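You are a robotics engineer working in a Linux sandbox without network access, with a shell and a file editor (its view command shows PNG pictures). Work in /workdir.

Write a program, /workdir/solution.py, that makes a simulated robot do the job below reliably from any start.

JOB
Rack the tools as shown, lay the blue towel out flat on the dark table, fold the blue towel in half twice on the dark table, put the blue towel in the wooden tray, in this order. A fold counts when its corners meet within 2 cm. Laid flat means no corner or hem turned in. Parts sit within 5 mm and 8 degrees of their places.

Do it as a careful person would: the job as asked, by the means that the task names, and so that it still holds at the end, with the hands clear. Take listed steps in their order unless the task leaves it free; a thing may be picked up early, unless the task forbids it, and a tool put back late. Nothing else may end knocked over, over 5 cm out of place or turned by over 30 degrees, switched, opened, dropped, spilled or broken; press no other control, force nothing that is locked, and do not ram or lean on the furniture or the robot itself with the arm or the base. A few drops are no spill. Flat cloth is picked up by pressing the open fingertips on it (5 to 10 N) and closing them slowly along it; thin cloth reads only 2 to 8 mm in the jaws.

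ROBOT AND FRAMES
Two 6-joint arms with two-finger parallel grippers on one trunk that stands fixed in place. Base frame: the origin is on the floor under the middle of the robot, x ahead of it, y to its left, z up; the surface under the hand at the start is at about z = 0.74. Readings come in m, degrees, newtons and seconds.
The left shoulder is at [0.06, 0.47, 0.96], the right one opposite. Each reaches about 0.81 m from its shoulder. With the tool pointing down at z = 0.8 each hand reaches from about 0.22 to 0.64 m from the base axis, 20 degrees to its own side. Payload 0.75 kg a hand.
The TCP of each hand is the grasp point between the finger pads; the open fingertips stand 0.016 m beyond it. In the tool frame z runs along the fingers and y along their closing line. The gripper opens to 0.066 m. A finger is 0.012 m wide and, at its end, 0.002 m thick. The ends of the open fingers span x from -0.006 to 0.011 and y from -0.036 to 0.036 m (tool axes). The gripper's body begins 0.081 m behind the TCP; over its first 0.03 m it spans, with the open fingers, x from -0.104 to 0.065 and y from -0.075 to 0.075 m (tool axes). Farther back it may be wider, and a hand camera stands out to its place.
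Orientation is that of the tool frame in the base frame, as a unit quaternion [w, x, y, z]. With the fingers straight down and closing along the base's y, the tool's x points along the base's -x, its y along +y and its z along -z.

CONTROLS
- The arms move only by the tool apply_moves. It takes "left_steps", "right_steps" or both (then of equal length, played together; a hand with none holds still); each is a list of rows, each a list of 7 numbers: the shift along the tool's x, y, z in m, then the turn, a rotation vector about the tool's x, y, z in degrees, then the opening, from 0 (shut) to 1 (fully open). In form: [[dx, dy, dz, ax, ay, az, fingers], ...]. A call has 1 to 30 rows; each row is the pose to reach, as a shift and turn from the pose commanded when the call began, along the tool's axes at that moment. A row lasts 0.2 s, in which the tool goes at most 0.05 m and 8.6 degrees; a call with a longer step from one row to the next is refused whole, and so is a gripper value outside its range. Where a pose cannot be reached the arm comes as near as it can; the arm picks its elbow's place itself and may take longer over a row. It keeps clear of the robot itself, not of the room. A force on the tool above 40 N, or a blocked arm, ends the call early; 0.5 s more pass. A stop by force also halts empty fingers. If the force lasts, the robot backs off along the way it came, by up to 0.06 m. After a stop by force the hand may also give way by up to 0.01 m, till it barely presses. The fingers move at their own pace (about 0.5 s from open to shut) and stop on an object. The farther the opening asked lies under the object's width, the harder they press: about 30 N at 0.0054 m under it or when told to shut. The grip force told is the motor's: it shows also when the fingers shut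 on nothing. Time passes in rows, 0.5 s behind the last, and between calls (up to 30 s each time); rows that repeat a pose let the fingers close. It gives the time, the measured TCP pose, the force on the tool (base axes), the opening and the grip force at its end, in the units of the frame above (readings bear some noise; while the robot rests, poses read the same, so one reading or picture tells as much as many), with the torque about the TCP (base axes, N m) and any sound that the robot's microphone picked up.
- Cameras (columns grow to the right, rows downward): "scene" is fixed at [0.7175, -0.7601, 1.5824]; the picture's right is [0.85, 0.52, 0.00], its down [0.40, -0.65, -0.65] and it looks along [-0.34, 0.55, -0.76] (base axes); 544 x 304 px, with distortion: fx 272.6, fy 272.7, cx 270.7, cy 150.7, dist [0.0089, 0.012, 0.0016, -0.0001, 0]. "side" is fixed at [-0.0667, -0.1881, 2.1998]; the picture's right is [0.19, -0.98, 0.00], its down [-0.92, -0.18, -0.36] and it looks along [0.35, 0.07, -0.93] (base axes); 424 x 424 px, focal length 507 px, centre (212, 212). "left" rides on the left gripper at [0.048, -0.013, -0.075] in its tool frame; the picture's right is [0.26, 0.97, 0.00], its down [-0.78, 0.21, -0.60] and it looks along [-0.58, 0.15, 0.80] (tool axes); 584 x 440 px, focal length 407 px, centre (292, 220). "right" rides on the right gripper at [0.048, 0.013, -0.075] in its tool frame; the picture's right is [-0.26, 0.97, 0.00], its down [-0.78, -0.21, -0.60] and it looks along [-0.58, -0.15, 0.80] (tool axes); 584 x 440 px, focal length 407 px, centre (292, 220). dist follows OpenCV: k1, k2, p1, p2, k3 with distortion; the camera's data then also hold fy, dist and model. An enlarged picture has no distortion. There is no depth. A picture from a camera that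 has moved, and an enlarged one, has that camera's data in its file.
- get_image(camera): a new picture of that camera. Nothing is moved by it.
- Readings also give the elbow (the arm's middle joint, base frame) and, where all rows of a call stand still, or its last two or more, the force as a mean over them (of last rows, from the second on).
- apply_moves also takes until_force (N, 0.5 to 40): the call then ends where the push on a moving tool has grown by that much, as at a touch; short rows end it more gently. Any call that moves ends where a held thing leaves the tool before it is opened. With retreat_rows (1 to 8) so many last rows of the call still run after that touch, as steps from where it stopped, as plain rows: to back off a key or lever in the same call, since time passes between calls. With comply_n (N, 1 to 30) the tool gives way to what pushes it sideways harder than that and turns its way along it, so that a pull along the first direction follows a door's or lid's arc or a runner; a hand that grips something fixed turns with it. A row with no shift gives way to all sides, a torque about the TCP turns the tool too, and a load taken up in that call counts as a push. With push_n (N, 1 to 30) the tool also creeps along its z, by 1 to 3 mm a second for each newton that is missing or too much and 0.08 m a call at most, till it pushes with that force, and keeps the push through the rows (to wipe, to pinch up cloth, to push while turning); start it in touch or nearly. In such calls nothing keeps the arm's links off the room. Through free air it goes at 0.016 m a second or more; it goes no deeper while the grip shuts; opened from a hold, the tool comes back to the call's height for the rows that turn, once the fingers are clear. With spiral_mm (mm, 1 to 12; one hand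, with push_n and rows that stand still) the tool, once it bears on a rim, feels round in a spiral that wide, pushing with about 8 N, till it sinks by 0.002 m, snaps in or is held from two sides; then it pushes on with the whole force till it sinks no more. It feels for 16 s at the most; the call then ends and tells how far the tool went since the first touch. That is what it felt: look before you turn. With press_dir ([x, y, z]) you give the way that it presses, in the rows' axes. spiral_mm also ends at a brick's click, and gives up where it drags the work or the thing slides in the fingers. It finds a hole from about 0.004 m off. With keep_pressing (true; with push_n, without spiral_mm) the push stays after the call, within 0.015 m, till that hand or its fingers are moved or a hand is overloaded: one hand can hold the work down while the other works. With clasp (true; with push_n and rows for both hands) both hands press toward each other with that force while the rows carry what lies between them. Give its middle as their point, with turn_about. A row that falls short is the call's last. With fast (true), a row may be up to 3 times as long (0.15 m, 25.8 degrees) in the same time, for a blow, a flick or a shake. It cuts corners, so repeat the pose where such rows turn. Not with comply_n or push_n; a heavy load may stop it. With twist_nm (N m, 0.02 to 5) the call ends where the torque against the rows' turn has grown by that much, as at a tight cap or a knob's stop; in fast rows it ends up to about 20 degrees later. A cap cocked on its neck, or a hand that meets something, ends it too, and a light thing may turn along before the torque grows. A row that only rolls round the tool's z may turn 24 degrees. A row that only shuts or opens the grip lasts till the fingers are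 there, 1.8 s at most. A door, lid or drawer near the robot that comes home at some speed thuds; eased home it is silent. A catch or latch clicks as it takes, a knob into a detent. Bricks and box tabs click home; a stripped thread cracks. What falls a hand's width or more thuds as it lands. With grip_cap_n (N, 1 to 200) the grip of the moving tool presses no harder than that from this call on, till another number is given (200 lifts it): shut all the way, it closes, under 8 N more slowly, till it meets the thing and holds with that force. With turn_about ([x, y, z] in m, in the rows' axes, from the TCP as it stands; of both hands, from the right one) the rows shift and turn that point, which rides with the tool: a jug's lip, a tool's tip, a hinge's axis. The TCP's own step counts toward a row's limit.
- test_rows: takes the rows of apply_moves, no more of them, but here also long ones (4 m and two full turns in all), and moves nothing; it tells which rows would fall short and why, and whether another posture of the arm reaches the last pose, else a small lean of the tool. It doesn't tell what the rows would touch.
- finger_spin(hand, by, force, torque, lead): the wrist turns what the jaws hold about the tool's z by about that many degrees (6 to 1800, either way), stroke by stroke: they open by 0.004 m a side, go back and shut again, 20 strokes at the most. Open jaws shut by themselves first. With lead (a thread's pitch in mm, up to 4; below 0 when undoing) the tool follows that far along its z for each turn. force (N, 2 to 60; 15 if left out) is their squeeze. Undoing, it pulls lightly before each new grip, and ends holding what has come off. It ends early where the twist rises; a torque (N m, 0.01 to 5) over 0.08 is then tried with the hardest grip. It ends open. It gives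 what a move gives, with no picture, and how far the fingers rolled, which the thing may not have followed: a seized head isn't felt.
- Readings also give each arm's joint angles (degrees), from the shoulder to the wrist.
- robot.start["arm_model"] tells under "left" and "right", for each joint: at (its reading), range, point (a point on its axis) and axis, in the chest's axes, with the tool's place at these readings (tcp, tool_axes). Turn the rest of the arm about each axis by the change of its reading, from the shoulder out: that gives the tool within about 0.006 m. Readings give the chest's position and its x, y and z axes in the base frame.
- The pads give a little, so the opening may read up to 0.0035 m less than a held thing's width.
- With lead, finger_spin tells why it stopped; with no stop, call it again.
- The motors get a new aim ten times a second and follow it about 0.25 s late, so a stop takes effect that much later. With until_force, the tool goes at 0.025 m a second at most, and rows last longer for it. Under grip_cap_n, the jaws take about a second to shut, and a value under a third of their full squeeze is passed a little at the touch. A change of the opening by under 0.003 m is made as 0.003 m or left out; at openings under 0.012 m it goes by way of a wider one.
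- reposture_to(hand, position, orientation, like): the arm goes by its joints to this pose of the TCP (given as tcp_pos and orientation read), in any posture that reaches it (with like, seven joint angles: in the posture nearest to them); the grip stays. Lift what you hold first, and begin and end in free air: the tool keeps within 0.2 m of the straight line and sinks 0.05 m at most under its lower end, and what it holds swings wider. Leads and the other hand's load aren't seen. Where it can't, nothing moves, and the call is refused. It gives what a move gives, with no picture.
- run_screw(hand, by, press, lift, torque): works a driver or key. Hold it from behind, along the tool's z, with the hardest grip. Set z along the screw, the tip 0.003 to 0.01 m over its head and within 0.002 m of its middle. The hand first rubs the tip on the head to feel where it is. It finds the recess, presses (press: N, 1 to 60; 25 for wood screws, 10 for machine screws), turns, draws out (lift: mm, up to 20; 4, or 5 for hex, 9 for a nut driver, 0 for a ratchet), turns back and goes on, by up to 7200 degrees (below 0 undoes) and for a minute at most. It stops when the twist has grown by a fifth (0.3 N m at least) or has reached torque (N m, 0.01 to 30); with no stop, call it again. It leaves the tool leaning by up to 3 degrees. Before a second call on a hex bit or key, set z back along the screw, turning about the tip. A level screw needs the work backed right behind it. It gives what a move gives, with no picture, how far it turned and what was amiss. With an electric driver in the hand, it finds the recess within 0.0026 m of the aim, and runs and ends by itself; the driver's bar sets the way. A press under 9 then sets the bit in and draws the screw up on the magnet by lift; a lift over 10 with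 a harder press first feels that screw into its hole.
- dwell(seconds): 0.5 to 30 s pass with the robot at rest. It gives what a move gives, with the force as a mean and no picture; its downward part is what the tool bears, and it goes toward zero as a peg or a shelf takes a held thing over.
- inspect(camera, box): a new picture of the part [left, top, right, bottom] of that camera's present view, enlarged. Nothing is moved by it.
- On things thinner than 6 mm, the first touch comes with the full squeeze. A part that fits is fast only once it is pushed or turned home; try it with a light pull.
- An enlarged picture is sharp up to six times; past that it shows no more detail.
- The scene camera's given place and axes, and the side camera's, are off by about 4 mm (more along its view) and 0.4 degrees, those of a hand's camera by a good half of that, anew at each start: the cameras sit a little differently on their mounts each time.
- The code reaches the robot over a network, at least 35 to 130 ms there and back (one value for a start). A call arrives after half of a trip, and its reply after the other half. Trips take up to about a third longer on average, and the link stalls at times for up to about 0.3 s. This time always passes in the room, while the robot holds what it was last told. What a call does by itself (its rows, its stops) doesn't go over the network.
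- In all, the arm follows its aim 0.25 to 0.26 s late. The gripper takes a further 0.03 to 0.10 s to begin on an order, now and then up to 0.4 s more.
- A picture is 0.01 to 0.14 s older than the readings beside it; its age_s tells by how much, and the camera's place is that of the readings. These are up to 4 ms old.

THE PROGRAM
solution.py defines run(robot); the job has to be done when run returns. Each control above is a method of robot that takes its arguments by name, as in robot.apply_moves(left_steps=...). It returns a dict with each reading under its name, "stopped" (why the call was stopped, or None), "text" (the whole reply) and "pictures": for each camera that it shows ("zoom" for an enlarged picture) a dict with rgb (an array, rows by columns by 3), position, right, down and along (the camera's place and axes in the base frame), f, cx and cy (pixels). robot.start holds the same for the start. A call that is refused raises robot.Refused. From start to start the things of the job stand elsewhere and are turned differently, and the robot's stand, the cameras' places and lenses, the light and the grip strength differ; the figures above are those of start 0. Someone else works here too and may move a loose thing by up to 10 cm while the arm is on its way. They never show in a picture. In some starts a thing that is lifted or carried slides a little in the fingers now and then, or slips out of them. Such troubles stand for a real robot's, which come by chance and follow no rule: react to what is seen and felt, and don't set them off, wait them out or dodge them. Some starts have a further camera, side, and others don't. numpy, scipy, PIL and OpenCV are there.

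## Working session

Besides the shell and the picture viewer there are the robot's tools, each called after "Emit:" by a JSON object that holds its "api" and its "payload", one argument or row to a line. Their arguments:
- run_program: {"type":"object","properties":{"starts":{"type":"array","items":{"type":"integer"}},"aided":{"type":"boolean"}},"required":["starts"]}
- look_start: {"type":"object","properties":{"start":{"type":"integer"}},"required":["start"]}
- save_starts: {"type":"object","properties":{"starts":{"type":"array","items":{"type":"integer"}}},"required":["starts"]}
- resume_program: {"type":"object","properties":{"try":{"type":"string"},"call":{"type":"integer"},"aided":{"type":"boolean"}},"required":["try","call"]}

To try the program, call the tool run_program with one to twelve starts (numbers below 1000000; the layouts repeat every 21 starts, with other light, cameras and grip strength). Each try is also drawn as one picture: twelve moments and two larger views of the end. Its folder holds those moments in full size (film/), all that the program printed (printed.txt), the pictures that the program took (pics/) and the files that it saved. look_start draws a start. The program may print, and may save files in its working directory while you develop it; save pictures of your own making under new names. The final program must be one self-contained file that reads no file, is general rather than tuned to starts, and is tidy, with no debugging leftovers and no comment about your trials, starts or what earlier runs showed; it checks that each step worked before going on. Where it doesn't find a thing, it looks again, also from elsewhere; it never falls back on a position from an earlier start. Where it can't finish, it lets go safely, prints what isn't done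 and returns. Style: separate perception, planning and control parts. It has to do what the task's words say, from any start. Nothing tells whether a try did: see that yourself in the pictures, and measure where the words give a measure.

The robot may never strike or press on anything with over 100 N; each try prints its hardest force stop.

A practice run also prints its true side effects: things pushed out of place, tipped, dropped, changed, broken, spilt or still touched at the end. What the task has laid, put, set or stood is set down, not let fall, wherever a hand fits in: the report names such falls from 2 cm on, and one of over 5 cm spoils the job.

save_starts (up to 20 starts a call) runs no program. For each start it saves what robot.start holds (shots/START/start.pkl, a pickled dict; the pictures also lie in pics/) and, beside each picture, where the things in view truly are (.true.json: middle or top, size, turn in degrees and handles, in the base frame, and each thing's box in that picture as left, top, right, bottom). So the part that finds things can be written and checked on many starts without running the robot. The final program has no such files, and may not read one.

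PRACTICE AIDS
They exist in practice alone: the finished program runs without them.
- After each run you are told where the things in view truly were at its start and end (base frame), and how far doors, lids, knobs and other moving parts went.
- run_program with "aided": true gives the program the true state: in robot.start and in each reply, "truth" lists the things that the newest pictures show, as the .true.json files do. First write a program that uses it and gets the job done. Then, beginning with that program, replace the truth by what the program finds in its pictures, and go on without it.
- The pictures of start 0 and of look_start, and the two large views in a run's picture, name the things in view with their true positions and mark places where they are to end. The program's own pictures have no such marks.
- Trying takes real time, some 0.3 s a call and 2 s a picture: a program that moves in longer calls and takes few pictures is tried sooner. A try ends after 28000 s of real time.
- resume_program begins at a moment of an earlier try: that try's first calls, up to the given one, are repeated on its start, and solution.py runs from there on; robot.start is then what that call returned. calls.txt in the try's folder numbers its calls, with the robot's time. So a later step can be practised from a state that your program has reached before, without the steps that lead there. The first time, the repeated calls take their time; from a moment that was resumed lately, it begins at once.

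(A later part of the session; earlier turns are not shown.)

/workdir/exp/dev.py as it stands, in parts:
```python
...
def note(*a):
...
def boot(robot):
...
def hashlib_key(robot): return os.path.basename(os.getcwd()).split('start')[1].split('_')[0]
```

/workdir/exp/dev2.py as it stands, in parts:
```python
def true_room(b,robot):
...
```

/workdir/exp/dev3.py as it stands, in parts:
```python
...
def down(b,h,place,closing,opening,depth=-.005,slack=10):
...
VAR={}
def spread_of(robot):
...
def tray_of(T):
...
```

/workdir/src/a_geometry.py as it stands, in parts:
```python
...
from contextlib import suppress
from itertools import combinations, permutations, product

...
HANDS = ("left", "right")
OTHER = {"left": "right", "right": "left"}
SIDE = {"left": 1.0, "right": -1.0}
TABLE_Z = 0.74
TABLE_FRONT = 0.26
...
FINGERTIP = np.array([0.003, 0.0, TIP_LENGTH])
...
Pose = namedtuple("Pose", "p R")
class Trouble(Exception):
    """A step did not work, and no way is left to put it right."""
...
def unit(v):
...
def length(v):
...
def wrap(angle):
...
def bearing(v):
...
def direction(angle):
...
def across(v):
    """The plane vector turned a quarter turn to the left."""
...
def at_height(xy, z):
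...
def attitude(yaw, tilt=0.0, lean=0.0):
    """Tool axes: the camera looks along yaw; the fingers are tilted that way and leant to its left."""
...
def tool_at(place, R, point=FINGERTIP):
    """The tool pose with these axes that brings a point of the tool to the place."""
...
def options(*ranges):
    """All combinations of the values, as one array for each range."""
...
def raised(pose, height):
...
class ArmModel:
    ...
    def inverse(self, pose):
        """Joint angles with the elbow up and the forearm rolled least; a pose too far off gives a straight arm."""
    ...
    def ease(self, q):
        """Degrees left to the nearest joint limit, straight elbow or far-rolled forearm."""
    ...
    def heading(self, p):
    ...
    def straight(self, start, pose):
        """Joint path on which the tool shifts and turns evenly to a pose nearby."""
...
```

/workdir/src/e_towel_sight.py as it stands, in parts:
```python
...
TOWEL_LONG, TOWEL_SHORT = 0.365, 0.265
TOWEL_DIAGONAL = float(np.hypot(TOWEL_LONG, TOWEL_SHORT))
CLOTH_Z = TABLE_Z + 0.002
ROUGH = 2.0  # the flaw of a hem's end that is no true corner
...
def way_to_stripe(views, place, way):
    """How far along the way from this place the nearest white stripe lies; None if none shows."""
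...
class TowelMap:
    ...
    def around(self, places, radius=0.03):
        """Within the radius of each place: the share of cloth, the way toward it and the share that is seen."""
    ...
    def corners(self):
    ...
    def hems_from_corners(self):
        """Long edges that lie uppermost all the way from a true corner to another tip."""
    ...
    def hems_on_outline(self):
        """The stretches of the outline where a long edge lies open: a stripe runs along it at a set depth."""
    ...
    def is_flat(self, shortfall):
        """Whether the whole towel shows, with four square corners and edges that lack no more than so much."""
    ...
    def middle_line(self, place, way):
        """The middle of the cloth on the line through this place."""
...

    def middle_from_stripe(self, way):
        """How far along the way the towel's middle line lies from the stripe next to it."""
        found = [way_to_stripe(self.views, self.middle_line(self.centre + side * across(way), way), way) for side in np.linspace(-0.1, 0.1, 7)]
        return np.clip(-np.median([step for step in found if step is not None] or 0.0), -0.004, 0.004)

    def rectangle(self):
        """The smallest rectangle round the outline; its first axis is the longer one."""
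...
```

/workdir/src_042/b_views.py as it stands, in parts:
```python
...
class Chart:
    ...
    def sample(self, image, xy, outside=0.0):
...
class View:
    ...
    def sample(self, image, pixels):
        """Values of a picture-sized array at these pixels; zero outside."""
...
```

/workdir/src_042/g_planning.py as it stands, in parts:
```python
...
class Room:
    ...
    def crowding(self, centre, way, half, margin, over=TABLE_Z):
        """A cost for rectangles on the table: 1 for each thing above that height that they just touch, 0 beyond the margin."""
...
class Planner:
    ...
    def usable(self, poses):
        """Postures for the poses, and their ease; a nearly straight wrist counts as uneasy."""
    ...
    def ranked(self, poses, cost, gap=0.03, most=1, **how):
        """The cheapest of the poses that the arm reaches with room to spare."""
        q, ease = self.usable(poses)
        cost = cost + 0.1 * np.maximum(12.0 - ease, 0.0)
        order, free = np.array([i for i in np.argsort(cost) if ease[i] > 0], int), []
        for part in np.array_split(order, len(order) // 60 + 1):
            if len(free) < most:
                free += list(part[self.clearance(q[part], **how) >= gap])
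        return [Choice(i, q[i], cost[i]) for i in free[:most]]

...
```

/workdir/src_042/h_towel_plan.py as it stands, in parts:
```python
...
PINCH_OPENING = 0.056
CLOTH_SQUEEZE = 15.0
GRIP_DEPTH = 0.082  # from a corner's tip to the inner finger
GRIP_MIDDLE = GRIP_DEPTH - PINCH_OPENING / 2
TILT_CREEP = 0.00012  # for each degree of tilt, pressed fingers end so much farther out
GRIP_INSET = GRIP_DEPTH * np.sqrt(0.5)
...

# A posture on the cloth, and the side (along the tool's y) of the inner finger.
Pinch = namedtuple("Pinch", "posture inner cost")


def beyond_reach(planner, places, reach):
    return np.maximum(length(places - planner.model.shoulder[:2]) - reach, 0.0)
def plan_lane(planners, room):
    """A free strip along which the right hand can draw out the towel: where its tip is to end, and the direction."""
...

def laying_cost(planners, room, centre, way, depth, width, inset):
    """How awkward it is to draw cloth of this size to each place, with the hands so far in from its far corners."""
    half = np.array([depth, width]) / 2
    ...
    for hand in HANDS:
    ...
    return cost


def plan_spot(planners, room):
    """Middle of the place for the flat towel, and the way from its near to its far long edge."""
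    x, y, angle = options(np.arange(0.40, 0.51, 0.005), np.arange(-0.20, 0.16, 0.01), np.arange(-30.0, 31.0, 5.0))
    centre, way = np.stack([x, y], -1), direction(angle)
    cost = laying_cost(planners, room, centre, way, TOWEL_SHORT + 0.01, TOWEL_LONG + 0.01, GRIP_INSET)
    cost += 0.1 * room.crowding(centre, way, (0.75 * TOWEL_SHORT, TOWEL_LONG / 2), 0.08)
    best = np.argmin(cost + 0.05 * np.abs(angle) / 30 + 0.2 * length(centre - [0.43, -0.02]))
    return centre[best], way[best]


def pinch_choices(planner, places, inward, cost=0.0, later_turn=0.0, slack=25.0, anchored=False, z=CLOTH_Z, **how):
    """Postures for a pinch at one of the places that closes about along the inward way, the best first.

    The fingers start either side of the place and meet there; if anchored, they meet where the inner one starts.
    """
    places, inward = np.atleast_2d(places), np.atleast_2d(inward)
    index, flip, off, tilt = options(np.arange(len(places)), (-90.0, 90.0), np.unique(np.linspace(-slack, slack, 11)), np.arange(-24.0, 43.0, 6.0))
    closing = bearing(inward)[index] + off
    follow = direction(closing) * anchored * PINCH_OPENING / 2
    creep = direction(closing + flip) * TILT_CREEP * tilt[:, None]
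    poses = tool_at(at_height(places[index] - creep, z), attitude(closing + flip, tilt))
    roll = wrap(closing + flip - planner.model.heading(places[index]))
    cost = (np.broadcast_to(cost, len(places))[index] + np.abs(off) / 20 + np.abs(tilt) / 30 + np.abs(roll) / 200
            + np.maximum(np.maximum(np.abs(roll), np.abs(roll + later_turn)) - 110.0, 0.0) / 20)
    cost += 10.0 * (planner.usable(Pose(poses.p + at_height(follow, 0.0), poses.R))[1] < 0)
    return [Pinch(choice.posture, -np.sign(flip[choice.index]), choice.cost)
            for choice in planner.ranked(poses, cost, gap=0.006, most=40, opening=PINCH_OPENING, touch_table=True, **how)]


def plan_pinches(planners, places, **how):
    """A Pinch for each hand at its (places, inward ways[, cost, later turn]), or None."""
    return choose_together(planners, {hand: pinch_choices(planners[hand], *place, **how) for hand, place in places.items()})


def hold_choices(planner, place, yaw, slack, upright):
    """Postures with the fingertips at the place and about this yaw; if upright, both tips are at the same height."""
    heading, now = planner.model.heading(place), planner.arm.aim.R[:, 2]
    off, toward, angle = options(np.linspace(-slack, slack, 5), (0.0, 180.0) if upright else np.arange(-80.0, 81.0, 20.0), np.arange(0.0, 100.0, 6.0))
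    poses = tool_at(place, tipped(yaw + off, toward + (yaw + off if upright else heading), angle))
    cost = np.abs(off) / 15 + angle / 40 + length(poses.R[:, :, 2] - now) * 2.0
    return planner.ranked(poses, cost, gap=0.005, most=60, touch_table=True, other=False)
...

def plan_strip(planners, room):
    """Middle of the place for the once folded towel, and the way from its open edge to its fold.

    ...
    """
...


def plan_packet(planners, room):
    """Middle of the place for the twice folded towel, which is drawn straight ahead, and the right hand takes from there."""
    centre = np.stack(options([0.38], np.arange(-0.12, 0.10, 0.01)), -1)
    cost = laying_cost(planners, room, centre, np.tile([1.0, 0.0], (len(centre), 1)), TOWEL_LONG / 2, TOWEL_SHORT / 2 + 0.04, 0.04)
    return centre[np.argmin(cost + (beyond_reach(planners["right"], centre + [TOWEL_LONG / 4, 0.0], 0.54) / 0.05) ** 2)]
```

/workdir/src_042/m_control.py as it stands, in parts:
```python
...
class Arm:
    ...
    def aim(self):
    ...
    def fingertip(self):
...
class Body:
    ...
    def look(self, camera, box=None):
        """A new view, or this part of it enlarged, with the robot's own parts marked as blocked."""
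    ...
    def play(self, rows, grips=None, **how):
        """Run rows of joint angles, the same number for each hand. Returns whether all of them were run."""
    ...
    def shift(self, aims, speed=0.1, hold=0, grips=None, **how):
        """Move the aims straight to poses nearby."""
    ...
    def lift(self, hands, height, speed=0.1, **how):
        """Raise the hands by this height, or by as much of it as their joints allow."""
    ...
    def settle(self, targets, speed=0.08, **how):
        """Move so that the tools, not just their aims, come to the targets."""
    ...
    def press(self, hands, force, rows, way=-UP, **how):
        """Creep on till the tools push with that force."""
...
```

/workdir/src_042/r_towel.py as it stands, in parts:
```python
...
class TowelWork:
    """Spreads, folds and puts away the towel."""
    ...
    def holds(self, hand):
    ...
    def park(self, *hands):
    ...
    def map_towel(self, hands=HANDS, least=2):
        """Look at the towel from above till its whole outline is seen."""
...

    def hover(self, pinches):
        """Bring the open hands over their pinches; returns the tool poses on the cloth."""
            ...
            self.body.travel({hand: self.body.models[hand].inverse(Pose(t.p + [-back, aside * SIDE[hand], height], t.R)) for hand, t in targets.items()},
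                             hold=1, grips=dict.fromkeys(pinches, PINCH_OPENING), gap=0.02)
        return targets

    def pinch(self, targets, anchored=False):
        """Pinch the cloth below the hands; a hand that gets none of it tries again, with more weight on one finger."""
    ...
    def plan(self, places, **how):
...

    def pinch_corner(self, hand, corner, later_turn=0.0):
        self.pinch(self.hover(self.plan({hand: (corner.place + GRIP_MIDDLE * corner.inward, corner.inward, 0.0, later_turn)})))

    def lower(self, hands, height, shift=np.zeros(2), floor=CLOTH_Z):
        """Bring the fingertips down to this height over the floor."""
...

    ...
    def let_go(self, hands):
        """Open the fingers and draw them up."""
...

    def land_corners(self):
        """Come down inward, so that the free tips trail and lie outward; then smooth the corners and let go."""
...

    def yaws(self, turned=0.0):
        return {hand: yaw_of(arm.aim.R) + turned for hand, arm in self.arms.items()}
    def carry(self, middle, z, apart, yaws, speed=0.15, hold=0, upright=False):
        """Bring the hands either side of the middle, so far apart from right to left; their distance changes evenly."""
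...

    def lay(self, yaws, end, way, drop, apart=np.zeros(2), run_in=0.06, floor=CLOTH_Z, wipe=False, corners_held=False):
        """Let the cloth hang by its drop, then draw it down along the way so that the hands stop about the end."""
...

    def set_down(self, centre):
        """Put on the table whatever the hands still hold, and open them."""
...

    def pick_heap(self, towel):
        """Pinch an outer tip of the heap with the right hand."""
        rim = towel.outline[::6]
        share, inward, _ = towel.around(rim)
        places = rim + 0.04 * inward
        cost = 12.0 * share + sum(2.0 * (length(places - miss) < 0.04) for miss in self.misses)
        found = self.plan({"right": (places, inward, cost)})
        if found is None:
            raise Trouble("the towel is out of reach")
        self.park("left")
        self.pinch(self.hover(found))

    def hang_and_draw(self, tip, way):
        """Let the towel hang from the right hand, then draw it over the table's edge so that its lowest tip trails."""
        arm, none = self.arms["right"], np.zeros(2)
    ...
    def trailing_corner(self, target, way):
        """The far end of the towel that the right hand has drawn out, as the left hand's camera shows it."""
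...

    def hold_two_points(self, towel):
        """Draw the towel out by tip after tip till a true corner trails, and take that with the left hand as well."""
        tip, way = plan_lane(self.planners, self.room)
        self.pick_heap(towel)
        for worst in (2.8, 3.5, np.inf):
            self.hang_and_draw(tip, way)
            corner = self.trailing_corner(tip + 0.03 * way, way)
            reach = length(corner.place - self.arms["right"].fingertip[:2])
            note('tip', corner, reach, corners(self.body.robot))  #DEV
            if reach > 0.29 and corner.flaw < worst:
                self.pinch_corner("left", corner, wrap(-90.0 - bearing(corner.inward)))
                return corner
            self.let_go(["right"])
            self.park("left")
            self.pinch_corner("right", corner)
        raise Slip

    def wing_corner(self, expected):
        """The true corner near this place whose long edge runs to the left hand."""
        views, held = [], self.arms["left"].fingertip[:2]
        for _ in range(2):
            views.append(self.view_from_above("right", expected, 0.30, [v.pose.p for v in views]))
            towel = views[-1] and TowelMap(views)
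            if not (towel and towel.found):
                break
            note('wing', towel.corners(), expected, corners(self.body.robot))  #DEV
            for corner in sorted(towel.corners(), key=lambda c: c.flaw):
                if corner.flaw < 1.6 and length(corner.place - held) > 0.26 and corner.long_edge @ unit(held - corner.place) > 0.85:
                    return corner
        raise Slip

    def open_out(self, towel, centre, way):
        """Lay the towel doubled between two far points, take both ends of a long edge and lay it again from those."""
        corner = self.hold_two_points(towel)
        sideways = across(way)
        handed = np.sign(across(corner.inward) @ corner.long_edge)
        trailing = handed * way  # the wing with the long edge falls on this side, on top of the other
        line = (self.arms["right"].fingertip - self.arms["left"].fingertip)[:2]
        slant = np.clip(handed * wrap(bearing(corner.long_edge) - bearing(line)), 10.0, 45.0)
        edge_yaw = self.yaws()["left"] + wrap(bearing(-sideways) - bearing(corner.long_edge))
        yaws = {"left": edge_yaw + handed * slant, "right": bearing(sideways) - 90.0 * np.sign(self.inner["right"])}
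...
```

View /workdir/view/a.png

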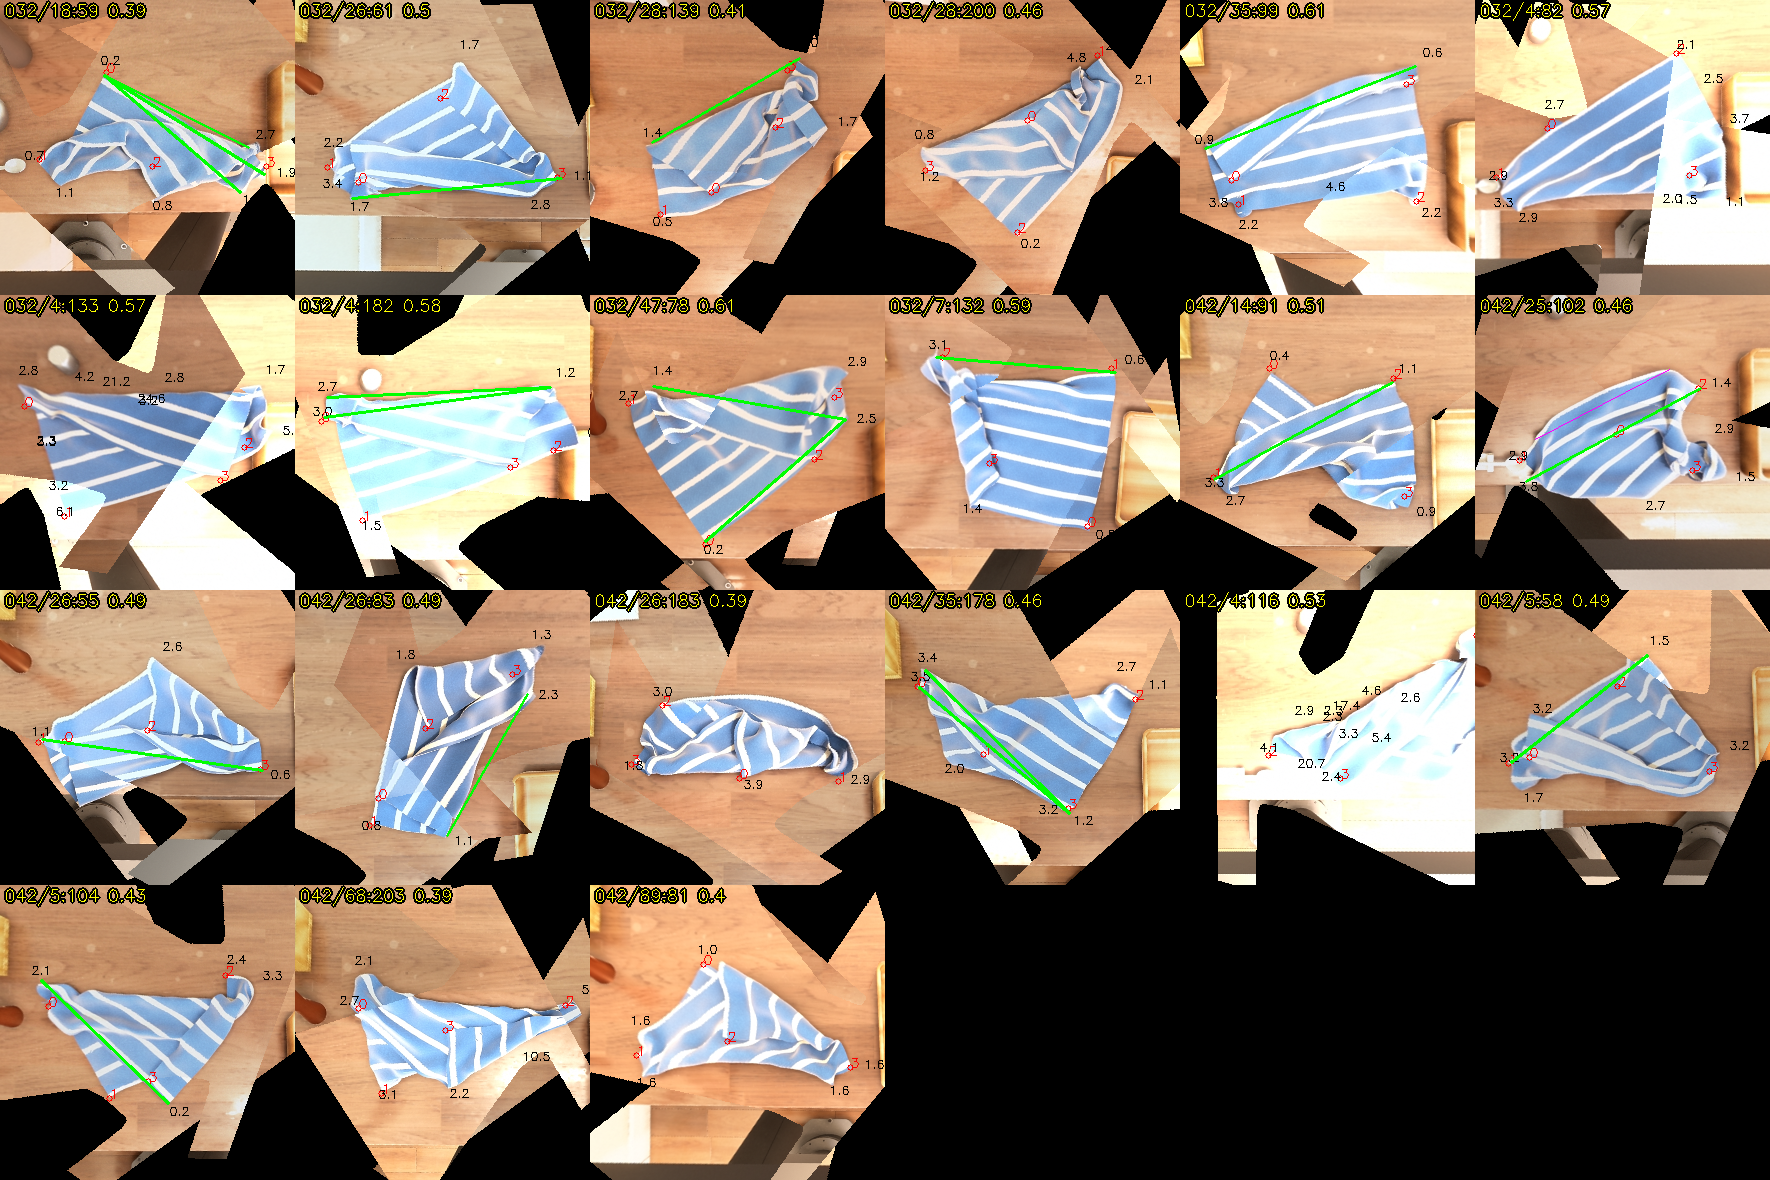

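```bash
cd /workdir && sed -i 's/import combinations, permutations, product/import permutations, product/' src/a_geometry.py && python3 - <<'E'
p='src/h_towel_plan.py';s=open(p).read()
a=s.index("GRIP_DEPTH = ");b=s.index("# A posture on the cloth")
s=s[:a]+'''TIP_DEPTH = 0.040  # from a tip of the cloth to the middle of a pinch that closes toward it
SIDE_INSET, HEM_INSET = 0.022, 0.036  # from the short and the long edge to the middle of a pinch at a true corner
TILT_CREEP = 0.00012  # for each degree of tilt, pressed fingers end so much farther out
BEFORE_TABLE = TABLE_FRONT - 0.04  # cloth that hangs here is wiped straight by the table's edge as it is drawn on
AHEAD, LEFTWARD = np.eye(2)
PACKET_DROP = 0.20  # by so much the twice folded towel hangs from a pinch at its closed corner

'''+s[b:]
a=s.index("def laying_cost");b=s.index("def plan_pinches")
s=s[:a]+'''def plan_spot(planners, room):
    """Middle of the place for the flat towel, whose long edges run along the table's front edge."""
    centre = np.stack(options(np.arange(0.410, 0.426, 0.005), np.arange(-0.20, 0.16, 0.005)), -1)
    way, half = np.tile(AHEAD, (len(centre), 1)), np.array([TOWEL_SHORT, TOWEL_LONG]) / 2
    cost = room.crowding(centre - 0.02 * AHEAD, way, half + 0.02 * AHEAD, 0.05) + 0.2 * room.crowding(centre, way, half, 0.10)
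    for hand in HANDS:
        hold = centre + (half - 0.025) * [1.0, SIDE[hand]]
        cost += (beyond_reach(planners[hand], hold, 0.56) / 0.15) ** 2 + 0.5 * room.crowding(hold, way, 0.0, 0.10, over=0.85)
    return centre[np.argmin(cost + 0.2 * length(centre - [0.42, -0.02]))]


def pinch_choices(planner, places, inward, cost=0.0, later_turn=0.0, slack=25.0, anchored=False, onward=0.0, z=CLOTH_Z, **how):
    """Postures for a pinch at one of the places that closes about along the inward way, the best first.

    The fingers start either side of the place and meet there; if anchored, they meet where the inner one starts.
    The hand has to be able to go on by the onward shift.
    """
    places, inward = np.atleast_2d(places), np.atleast_2d(inward)
    index, flip, off, tilt = options(np.arange(len(places)), (-90.0, 90.0), np.unique(np.linspace(-slack, slack, 11)), np.arange(-24.0, 43.0, 6.0))
    closing = bearing(inward)[index] + off
    follow = direction(closing) * anchored * PINCH_OPENING / 2 + onward
    creep = direction(closing + flip) * TILT_CREEP * tilt[:, None]
    poses = tool_at(at_height(places[index] - creep, z), attitude(closing + flip, tilt))
    roll = wrap(closing + flip - planner.model.heading(places[index]))
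    cost = (np.broadcast_to(cost, len(places))[index] + np.abs(off) / 20 + np.abs(tilt) / 30 + np.abs(roll) / 200
            + np.maximum(np.maximum(np.abs(roll), np.abs(roll + later_turn)) - 110.0, 0.0) / 20)
    fine = planner.usable(Pose(poses.p + at_height(follow, 0.0), poses.R))[1] > 0
    fine &= places[index, 0] - np.abs(direction(closing)[:, 0]) * PINCH_OPENING / 2 > TABLE_FRONT + 0.008
    return [Pinch(choice.posture, -np.sign(flip[choice.index]), choice.cost)
            for choice in planner.ranked(poses, np.where(fine, cost, np.inf), gap=0.006, most=40, opening=PINCH_OPENING, touch_table=True, **how)]


def grip_at(corner):
    """Place and inward way of a pinch at this end of a long edge. At a true corner it closes along the short edge."""
    if corner.flaw >= ROUGH:
        return corner.place + TIP_DEPTH * corner.inward, corner.inward
    short_edge = across(corner.long_edge) * np.sign(across(corner.long_edge) @ corner.inward)
    return corner.place + SIDE_INSET * corner.long_edge + HEM_INSET * short_edge, short_edge


'''+s[b:]
a=s.index("def plan_strip")
s=s[:a]+'''def plan_packet(planners, room):
    """Where the closed corner of the twice folded towel is to lie, for the right hand to take it from there."""
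    corner = np.stack(options([0.50], np.arange(-0.14, 0.10, 0.01)), -1)
    cost = room.crowding(corner - 0.14 * AHEAD, np.tile(AHEAD, (len(corner), 1)), (0.14, 0.11), 0.06)
    return corner[np.argmin(cost + (beyond_reach(planners["right"], corner, 0.56) / 0.15) ** 2)]


def plan_way_in(planner, tray, outward, long_edge, yaw):
    """The diagonal along which to draw the packet into the tray, and the hand's yaw for that.

    The packet is held at this yaw by its outward corner, from which its long edge runs the given way.
    """
    def cost(plan):
        way, new_yaw, flipped = plan
        ends = at_height(tray.centre + np.outer([-0.21, 0.09], way), TABLE_Z + np.array([PACKET_DROP, 0.02]))
        roll = np.abs(wrap(new_yaw - planner.model.heading(ends))).max()
        return 0.5 * flipped + roll / 100 + sum(10.0 * (not hold_choices(planner, end, new_yaw, 10.0, False)) for end in ends)

    plans = []
    for along, aside in product((1.0, -1.0), repeat=2):
        way = unit([along * TOWEL_LONG, aside * TOWEL_SHORT] @ tray.axes)
        flipped = (across(way) @ tray.axes[0] * -along) * (across(outward) @ long_edge) < 0
        plans.append((way, yaw + bearing(way) - bearing(outward) + 180.0 * flipped, flipped))
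    return min(plans, key=cost)[:2]


'''
s=s.replace('''Pinch = namedtuple("Pinch", "posture inner cost")
''','''Pinch = namedtuple("Pinch", "posture inner cost")
# The yaws of the hands that hold the cloth, their distance when abreast, and how far the cloth hangs down.
Hang = namedtuple("Hang", "yaws span drop")
''')
open(p,'w').write(s)
p='src/g_planning.py';s=open(p).read()
s=s.replace("for i in np.argsort(cost) if ease[i] > 0]","for i in np.argsort(cost) if ease[i] > 0 and cost[i] < np.inf]")
open(p,'w').write(s)

p='src/r_towel.py';s=open(p).read()
a=s.index("    def pinch_corner");b=s.index("    def lower")
s=s[:a]+'''    def pinch_tip(self, hand, tip, later_turn=0.0):
        self.pinch(self.hover(self.plan({hand: (tip.place + TIP_DEPTH * tip.inward, tip.inward, 0.0, later_turn)})))

'''+s[b:]
a=s.index("    def land_corners");b=s.index("    def yaws")
s=s[:a]+s[b:]
a=s.index("    def lay(self");b=s.index("    def set_down")
s=s[:a]+'''    def holding(self):
        return [hand for hand in HANDS if self.holds(hand)]

    def grips(self):
        """The middle between the fingertips that hold the cloth, and the way from the right one to the left."""
        tips = np.array([self.arms[hand].fingertip[:2] for hand in self.holding()])
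        return tips.mean(0), tips[0] - tips[-1]

    def hoist(self, drop, longest=0.0, turned=None):
        """Lift the cloth till it hangs free, and draw it taut between the hands, to this span at the most."""
        yaws, (middle, apart) = {hand: self.yaws()[hand] for hand in self.holding()}, self.grips()
        for height, speed in ((0.05, 0.1), (drop + 0.09, 0.18)):
            self.carry(middle, CLOTH_Z + height, apart, yaws, speed)
        span, gain = length(apart), np.inf
        while span < longest - 0.008 and gain > 0.016:
            self.carry(middle, CLOTH_Z + drop + 0.09, unit(apart) * min(span + 0.03, longest), yaws, hold=1)
            gain = length(self.grips()[1]) - span
            span += gain
            note('stretch', span, gain, longest)  #DEV
        turned = wrap(90.0 - bearing(apart)) if turned is None else turned
        return Hang({hand: yaw + turned for hand, yaw in yaws.items()}, span, drop)

    def bring(self, hang, middle, height, speed=0.12, **how):
        """Bring the hands abreast about this place, at this height over the table."""
        self.carry(np.asarray(middle), CLOTH_Z + height, hang.span * LEFTWARD, hang.yaws, speed, **how)

    def sway(self, hang, middle):
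        """Swing the cloth to and fro, so that what lies on top of it falls down."""
        self.bring(hang, middle, hang.drop + 0.09, 0.15)
        swing = 0.035 * np.append(np.tile([1.0, 0.0, -1.0, 0.0], 3), [0.0] * 3)
        aims = {hand: self.arms[hand].aim for hand in hang.yaws}
        self.body.play({hand: self.body.models[hand].inverse(Pose(aim.p + np.outer(swing, [1.0, 0.0, 0.0]), aim.R)) for hand, aim in aims.items()})

    def lay_forward(self, hang, end, back=0.0):
        """Let the cloth down before the table, so much farther back, and draw it over the edge till the hands are at the end."""
        start, height = np.array([BEFORE_TABLE - back, end[1]]), min(hang.drop - 0.05, end[0] - BEFORE_TABLE - 0.11)
        self.bring(hang, start + 2.0 * back * AHEAD, hang.drop + 0.08, 0.15, hold=3)
        note('hung', corners(self.body.robot) if self.body.look('scene') else 0)  #DEV
        if back:
            self.bring(hang, start, hang.drop + 0.03, hold=1)
        self.bring(hang, start, height)
        note('dipped', corners(self.body.robot) if self.body.look('scene') else 0)  #DEV
        self.bring(hang, end - (height + 0.025) * AHEAD, height)
        self.bring(hang, end - 0.02 * AHEAD, 0.025, 0.10, upright=True)
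        self.lower(hang.yaws, 0.007, 0.02 * AHEAD)
        note('down', corners(self.body.robot) if self.body.look('scene') else 0, [(self.arms[h].fingertip[:2] * 1e3).round() for h in hang.yaws])  #DEV
        self.let_go(hang.yaws)

    def lay_backward(self, hang, y):
        """Draw the cloth down toward the robot and let go past the table's edge, where the held hem can hang straight."""
        x = BEFORE_TABLE + 0.015
        self.bring(hang, (x + hang.drop + 0.07, y), hang.drop + 0.06, 0.15, hold=3)
        note('hung', corners(self.body.robot) if self.body.look('scene') else 0)  #DEV
        for ahead, height in ((hang.drop + 0.06, hang.drop + 0.01), (hang.drop, hang.drop - 0.02), (0.02, 0.035), (0.0, 0.02)):
            self.bring(hang, (x + ahead, y), height)
        note('edge', corners(self.body.robot) if self.body.look('scene') else 0, [(self.arms[h].fingertip * 1e3).round() for h in hang.yaws])  #DEV
        self.let_go(hang.yaws)

'''+s[b:]
a=s.index("    def pick_heap");b=s.index("    def hang_and_draw")
s=s[:a]+'''    def pick_heap(self, towel):
        """Pinch an outer tip of the heap with the right hand, a true corner if one shows."""
        rim = towel.outline[::6]
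        share, inward, _ = towel.around(rim)
        places = rim + TIP_DEPTH * inward
        cost = 12.0 * share + sum(2.0 * (length(places - miss) < 0.04) for miss in self.misses)
        cost -= sum(1.5 * (length(rim - corner.place) < 0.008) for corner in towel.corners() if corner.flaw < 1.0)
        found = self.plan({"right": (places, inward, cost)})
        if found is None:
            raise Trouble("the towel is out of reach")
        self.park("left")
        self.pinch(self.hover(found))

'''+s[b:]
a=s.index("    def hold_two_points")
s=s[:a]+'''    def hold_two_points(self, towel):
        """Draw the towel out by tip after tip till it trails by its diagonal, and take the far end with the left hand."""
        tip, way = plan_lane(self.planners, self.room)
        self.pick_heap(towel)
        for least in (0.36, 0.35, 0.30, 0.28):
            self.hang_and_draw(tip, way)
            corner = self.trailing_corner(tip + 0.03 * way, way)
            reach = length(corner.place - self.arms["right"].fingertip[:2])
            note('tip', corner, reach, corners(self.body.robot))  #DEV
            if reach > least:
                self.pinch_tip("left", corner, wrap(-90.0 - bearing(way)))
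                return
            self.let_go(["right"])
            self.park("left")
            self.pinch_tip("right", corner)
        raise Slip

    def lay_doubled(self, towel, centre):
        """Lay the towel from the ends of a diagonal, so that its other corners lie open."""
        self.hold_two_points(towel)
        hang = self.hoist(0.21, TOWEL_DIAGONAL - 2 * TIP_DEPTH - PINCH_OPENING + 0.015)
        self.sway(hang, centre - 0.06 * AHEAD)
        self.lay_forward(hang, centre + 0.10 * AHEAD, 0.01)

    def lay_by_hem(self, towel, centre):
        """Take the best open long edge by its ends, and lay the towel down from it with the same face up.

        Returns False if no such edge is within reach.
        """
        hems = [hem for hem in towel.hems_from_corners() + towel.hems_on_outline() if hem.length > 0.25]
        note('hems', [(h.length, [(e.place, e.flaw) for e in h.ends]) for h in hems])  #DEV
        for hem in sorted(hems, key=lambda h: sum(0.02 * max(end.flaw, 1.0) + 0.01 * end.place[0] for end in h.ends) - min(h.length, TOWEL_LONG - 0.015)):
            ends = dict(zip(HANDS, sorted(hem.ends, key=lambda end: -end.place[1])))
            apart = ends["left"].place - ends["right"].place
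            found = self.plan({hand: (*grip_at(end), 0.0, wrap(90.0 - bearing(apart))) for hand, end in ends.items()}, slack=15.0, anchored=True)
            if found is None:
                continue
            self.pinch(self.hover(found), anchored=True)
            drop = np.hypot(TOWEL_SHORT - HEM_INSET - PINCH_OPENING / 2, max(TOWEL_LONG - hem.length - 0.03, 0.0))
            hang = self.hoist(drop, length(self.grips()[1]) + max(TOWEL_LONG - length(apart), 0.0))
            if min(hem.ends, key=lambda end: end.flaw).inward @ across(apart) < 0:
                self.lay_backward(hang, centre[1])
            else:
                self.lay_forward(hang, centre + (drop - TOWEL_SHORT / 2) * AHEAD)
            return True
        return False

    def pull_in(self, towel, centre):
        """Press on the far corners of the towel that hangs over the table's edge, and drag it onto the table."""
        far = {hand: towel.outline[np.argmax(towel.outline @ [1.0, SIDE[hand]])] for hand in HANDS}
        aside = np.clip(centre[1] - (far["left"][1] + far["right"][1]) / 2, -0.03, 0.03)
        shifts = {hand: np.array([np.clip(centre[0] + TOWEL_SHORT / 2 - far[hand][0], 0.02, 0.14), aside + 0.004 * SIDE[hand]]) for hand in HANDS}
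        found = self.plan({hand: (far[hand] - [0.02, 0.035 * SIDE[hand]], LEFTWARD, 0.0, 0.0, 45.0, False, shifts[hand]) for hand in HANDS})
        if found is None:
            return False
        targets = self.hover(found, 0.02)
        for height in (0.028, 0.01, -0.001):
            self.body.settle({hand: raised(t, height) for hand, t in targets.items()})
        self.body.press(HANDS, 6.0, 4)
        self.body.shift({hand: Pose(arm.aim.p + at_height(shifts[hand], 0.0), arm.aim.R) for hand, arm in self.arms.items()}, 0.05, 1, push_n=6.0)
        note('pulled', shifts, [(self.arms[h].fingertip - targets[h].p - targets[h].R @ FINGERTIP) for h in HANDS])  #DEV
        self.body.lift(HANDS, 0.09)
        return True

    def spread(self, centre):
        """Work the towel till it lies flat, and return its map."""
        hem_tries, pulls, shortfall = 0, 0, 0.015
        for _ in range(30):
            towel = self.map_towel()
            if towel.is_flat(shortfall):
                return towel
            share = towel.area / (TOWEL_LONG * TOWEL_SHORT)
            shortfall = min(shortfall + 0.005 * (share > 0.96), 0.025)
            with suppress(Slip):
                pulls = pulls + 1 if share > 0.35 and towel.outline[:, 0].min() < TABLE_FRONT + 0.006 and pulls < 2 else 0
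                if not (pulls and self.pull_in(towel, centre)):
                    hem_tries = 1 if share > 0.85 else hem_tries + 1
                    if not (share > 0.3 and hem_tries <= 3 and self.lay_by_hem(towel, centre)):
                        hem_tries = 0
                        self.lay_doubled(towel, centre)
            self.set_down(centre)
            self.place = centre
        raise Trouble("the towel does not come to lie flat")

    def fold_sheet(self, towel, y):
        """Lift the flat towel by the ends of its middle stripe, and lay it with its halves on each other."""
        box = towel.rectangle()
        along, way = box.axes[0] * np.sign(box.axes[0][1]), box.axes[1]
        places = {hand: towel.middle_line(box.centre + SIDE[hand] * (box.size[0] / 2 - 0.025) * along, way) for hand in HANDS}
        targets = self.hover(self.plan({hand: (place, way) for hand, place in places.items()}, slack=0.0))
        bias = towel.middle_from_stripe(way)
        for hand, target in targets.items():
            step = way_to_stripe([self.body.look(hand)], (target.p + target.R @ FINGERTIP)[:2], way)
            note('stripe', hand, step, bias)  #DEV
            if step is not None:
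                targets[hand] = Pose(target.p + at_height((step + bias) * way, 0.0), target.R)
        self.pinch(targets)
        hang = self.hoist((TOWEL_SHORT - PINCH_OPENING) / 2)
        self.lay_forward(hang, np.array([TABLE_FRONT + 0.045 + hang.drop, y]))

    def fold_strip(self, towel, end):
        """Lift the strip by the middle of its fold, so that its halves hang together, and lay it with that point at the end."""
        box = towel.rectangle()
        way, outward = box.axes[0], box.axes[1] * np.sign(box.axes[1][0])
        place = towel.middle_line(box.centre + (box.size[1] / 2 - 0.03) * outward, way)
        place = towel.edge_from(place, outward) - FOLD_INSET * outward
        plans = [(self.plan({hand: (place, way, 0.0, -90.0 * SIDE[hand])}, slack=0.0), hand) for hand in HANDS]
        found, hand = min(plans, key=lambda plan: plan[0][plan[1]].cost if plan[0] else np.inf)
        self.park(OTHER[hand])
        self.pinch(self.hover(found))
        note('gathered', corners(self.body.robot), spread_of(self.body.robot))  #DEV
        self.lay_forward(self.hoist(PACKET_DROP, turned=wrap(-90.0 * SIDE[hand] - self.yaws()[hand])), end, 0.015)

    def into_tray(self, towel, tray):
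        """Take the folded towel by its closed corner and draw it over a corner of the tray's rim."""
        box = towel.rectangle()
        axes = box.axes * np.sign(box.axes[:, :1])
        outward = unit(box.size @ axes)
        corner = towel.edge_from(box.centre + (box.size / 2 - 0.03) @ axes, unit(axes.sum(0)))
        self.park("left")
        if VAR.get('along'):  #DEV
            self.pinch(self.hover(self.plan({"right": (corner - (VAR['along'] - PINCH_OPENING / 2) * outward, -outward)}, slack=0.0, anchored=True)), anchored=True)  #DEV
        else:  #DEV
            self.pinch(self.hover(self.plan({"right": (corner - VAR.get('side', 0.022) * unit(axes.sum(0)), across(outward))}, slack=0.0)))
        note('gathered', corners(self.body.robot), spread_of(self.body.robot))  #DEV
        way, yaw = plan_way_in(self.planners["right"], tray, outward, -axes[0], self.yaws()["right"])
        note('way', bearing(way), yaw, self.yaws()["right"])  #DEV
        hang, rim = self.hoist(PACKET_DROP, turned=yaw - self.yaws()["right"]), tray.centre - 0.154 * way
        self.bring(hang, rim - 0.06 * way, PACKET_DROP + 0.09, 0.15, hold=3)
        for along, height in ((-0.06, PACKET_DROP + 0.02), (0.02, PACKET_DROP), (0.10, 0.11), (0.19, 0.06), (0.23, 0.035)):
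            note('tray', (corners(self.body.robot), spread_of(self.body.robot)) if self.body.look('scene') else 0)  #DEV
            self.bring(hang, rim + along * way, height, upright=height < 0.05)
        self.lower(["right"], 0.008, 0.012 * way, TABLE_Z + 0.008)
        self.let_go(["right"])


'''
s=s.replace('''    def hover(self, pinches):''','''    def hover(self, pinches, opening=PINCH_OPENING):''').replace("hold=1, grips=dict.fromkeys(pinches, PINCH_OPENING), gap=0.02)","hold=1, grips=dict.fromkeys(pinches, opening), gap=0.02)")
open(p,'w').write(s)
p='src/e_towel_sight.py';s=open(p).read()
s=s.replace('''    def middle_from_stripe''','''    def edge_from(self, place, way):
        """Where the cloth ends on the way from this place."""
        steps = np.arange(0.0005, 0.1, 0.001)
        return place + way * 0.001 * self.chart.sample(self.mask, place + steps[:, None] * way).sum()

    def middle_from_stripe''')
open(p,'w').write(s)
p='src/h_towel_plan.py';s=open(p).read()
s=s.replace("TILT_CREEP = ","FOLD_INSET = 0.011  # from the first fold to the pinch that makes the second\nTILT_CREEP = ",1)
open(p,'w').write(s)
E
cat tools/smoke.py; cat > exp/f3.py <<'E'
TMAX=1e9
def main(robot):
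    b,_=boot(robot);T=true_room(b,robot);W=TowelWork(b,np.array([.38,.05]))
    if int(hashlib_key(robot))%21==14: b.room.solids.pop('shaker cap')
    m=W.map_towel();c=plan_packet(b.planners,b.room);W.fold_strip(m,c);W.place=c-[.11,0];m=W.map_towel();note('FOLD2',spread_of(robot))
    t=tray_of(T);W.into_tray(m,t);W.place=t.centre;W.map_towel(['right']);note('TRAY',spread_of(robot))
E
tools/build.sh exp/f3.py
```

```text
import sys,os,pickle
n=int(sys.argv[1]);from fake import Fake
import numpy as np
d=f'/tmp/smoke_start{n}';os.makedirs(d,exist_ok=True);os.chdir(d)
g={'__name__':'sol'};exec(compile(open('/workdir/solution.py').read(),'solution.py','exec'),g)
if len(sys.argv)>2: g['variant']=lambda:int(sys.argv[2])
g['tc']=lambda robot,k=None: np.array([[.404,.097,.741],[.578,.092,.741],[.566,-.186,.784],[.35,-.2,.741]])[slice(None) if k is None else k]
F=Fake(n);g['run'](F);print('sim time',F.t)
```

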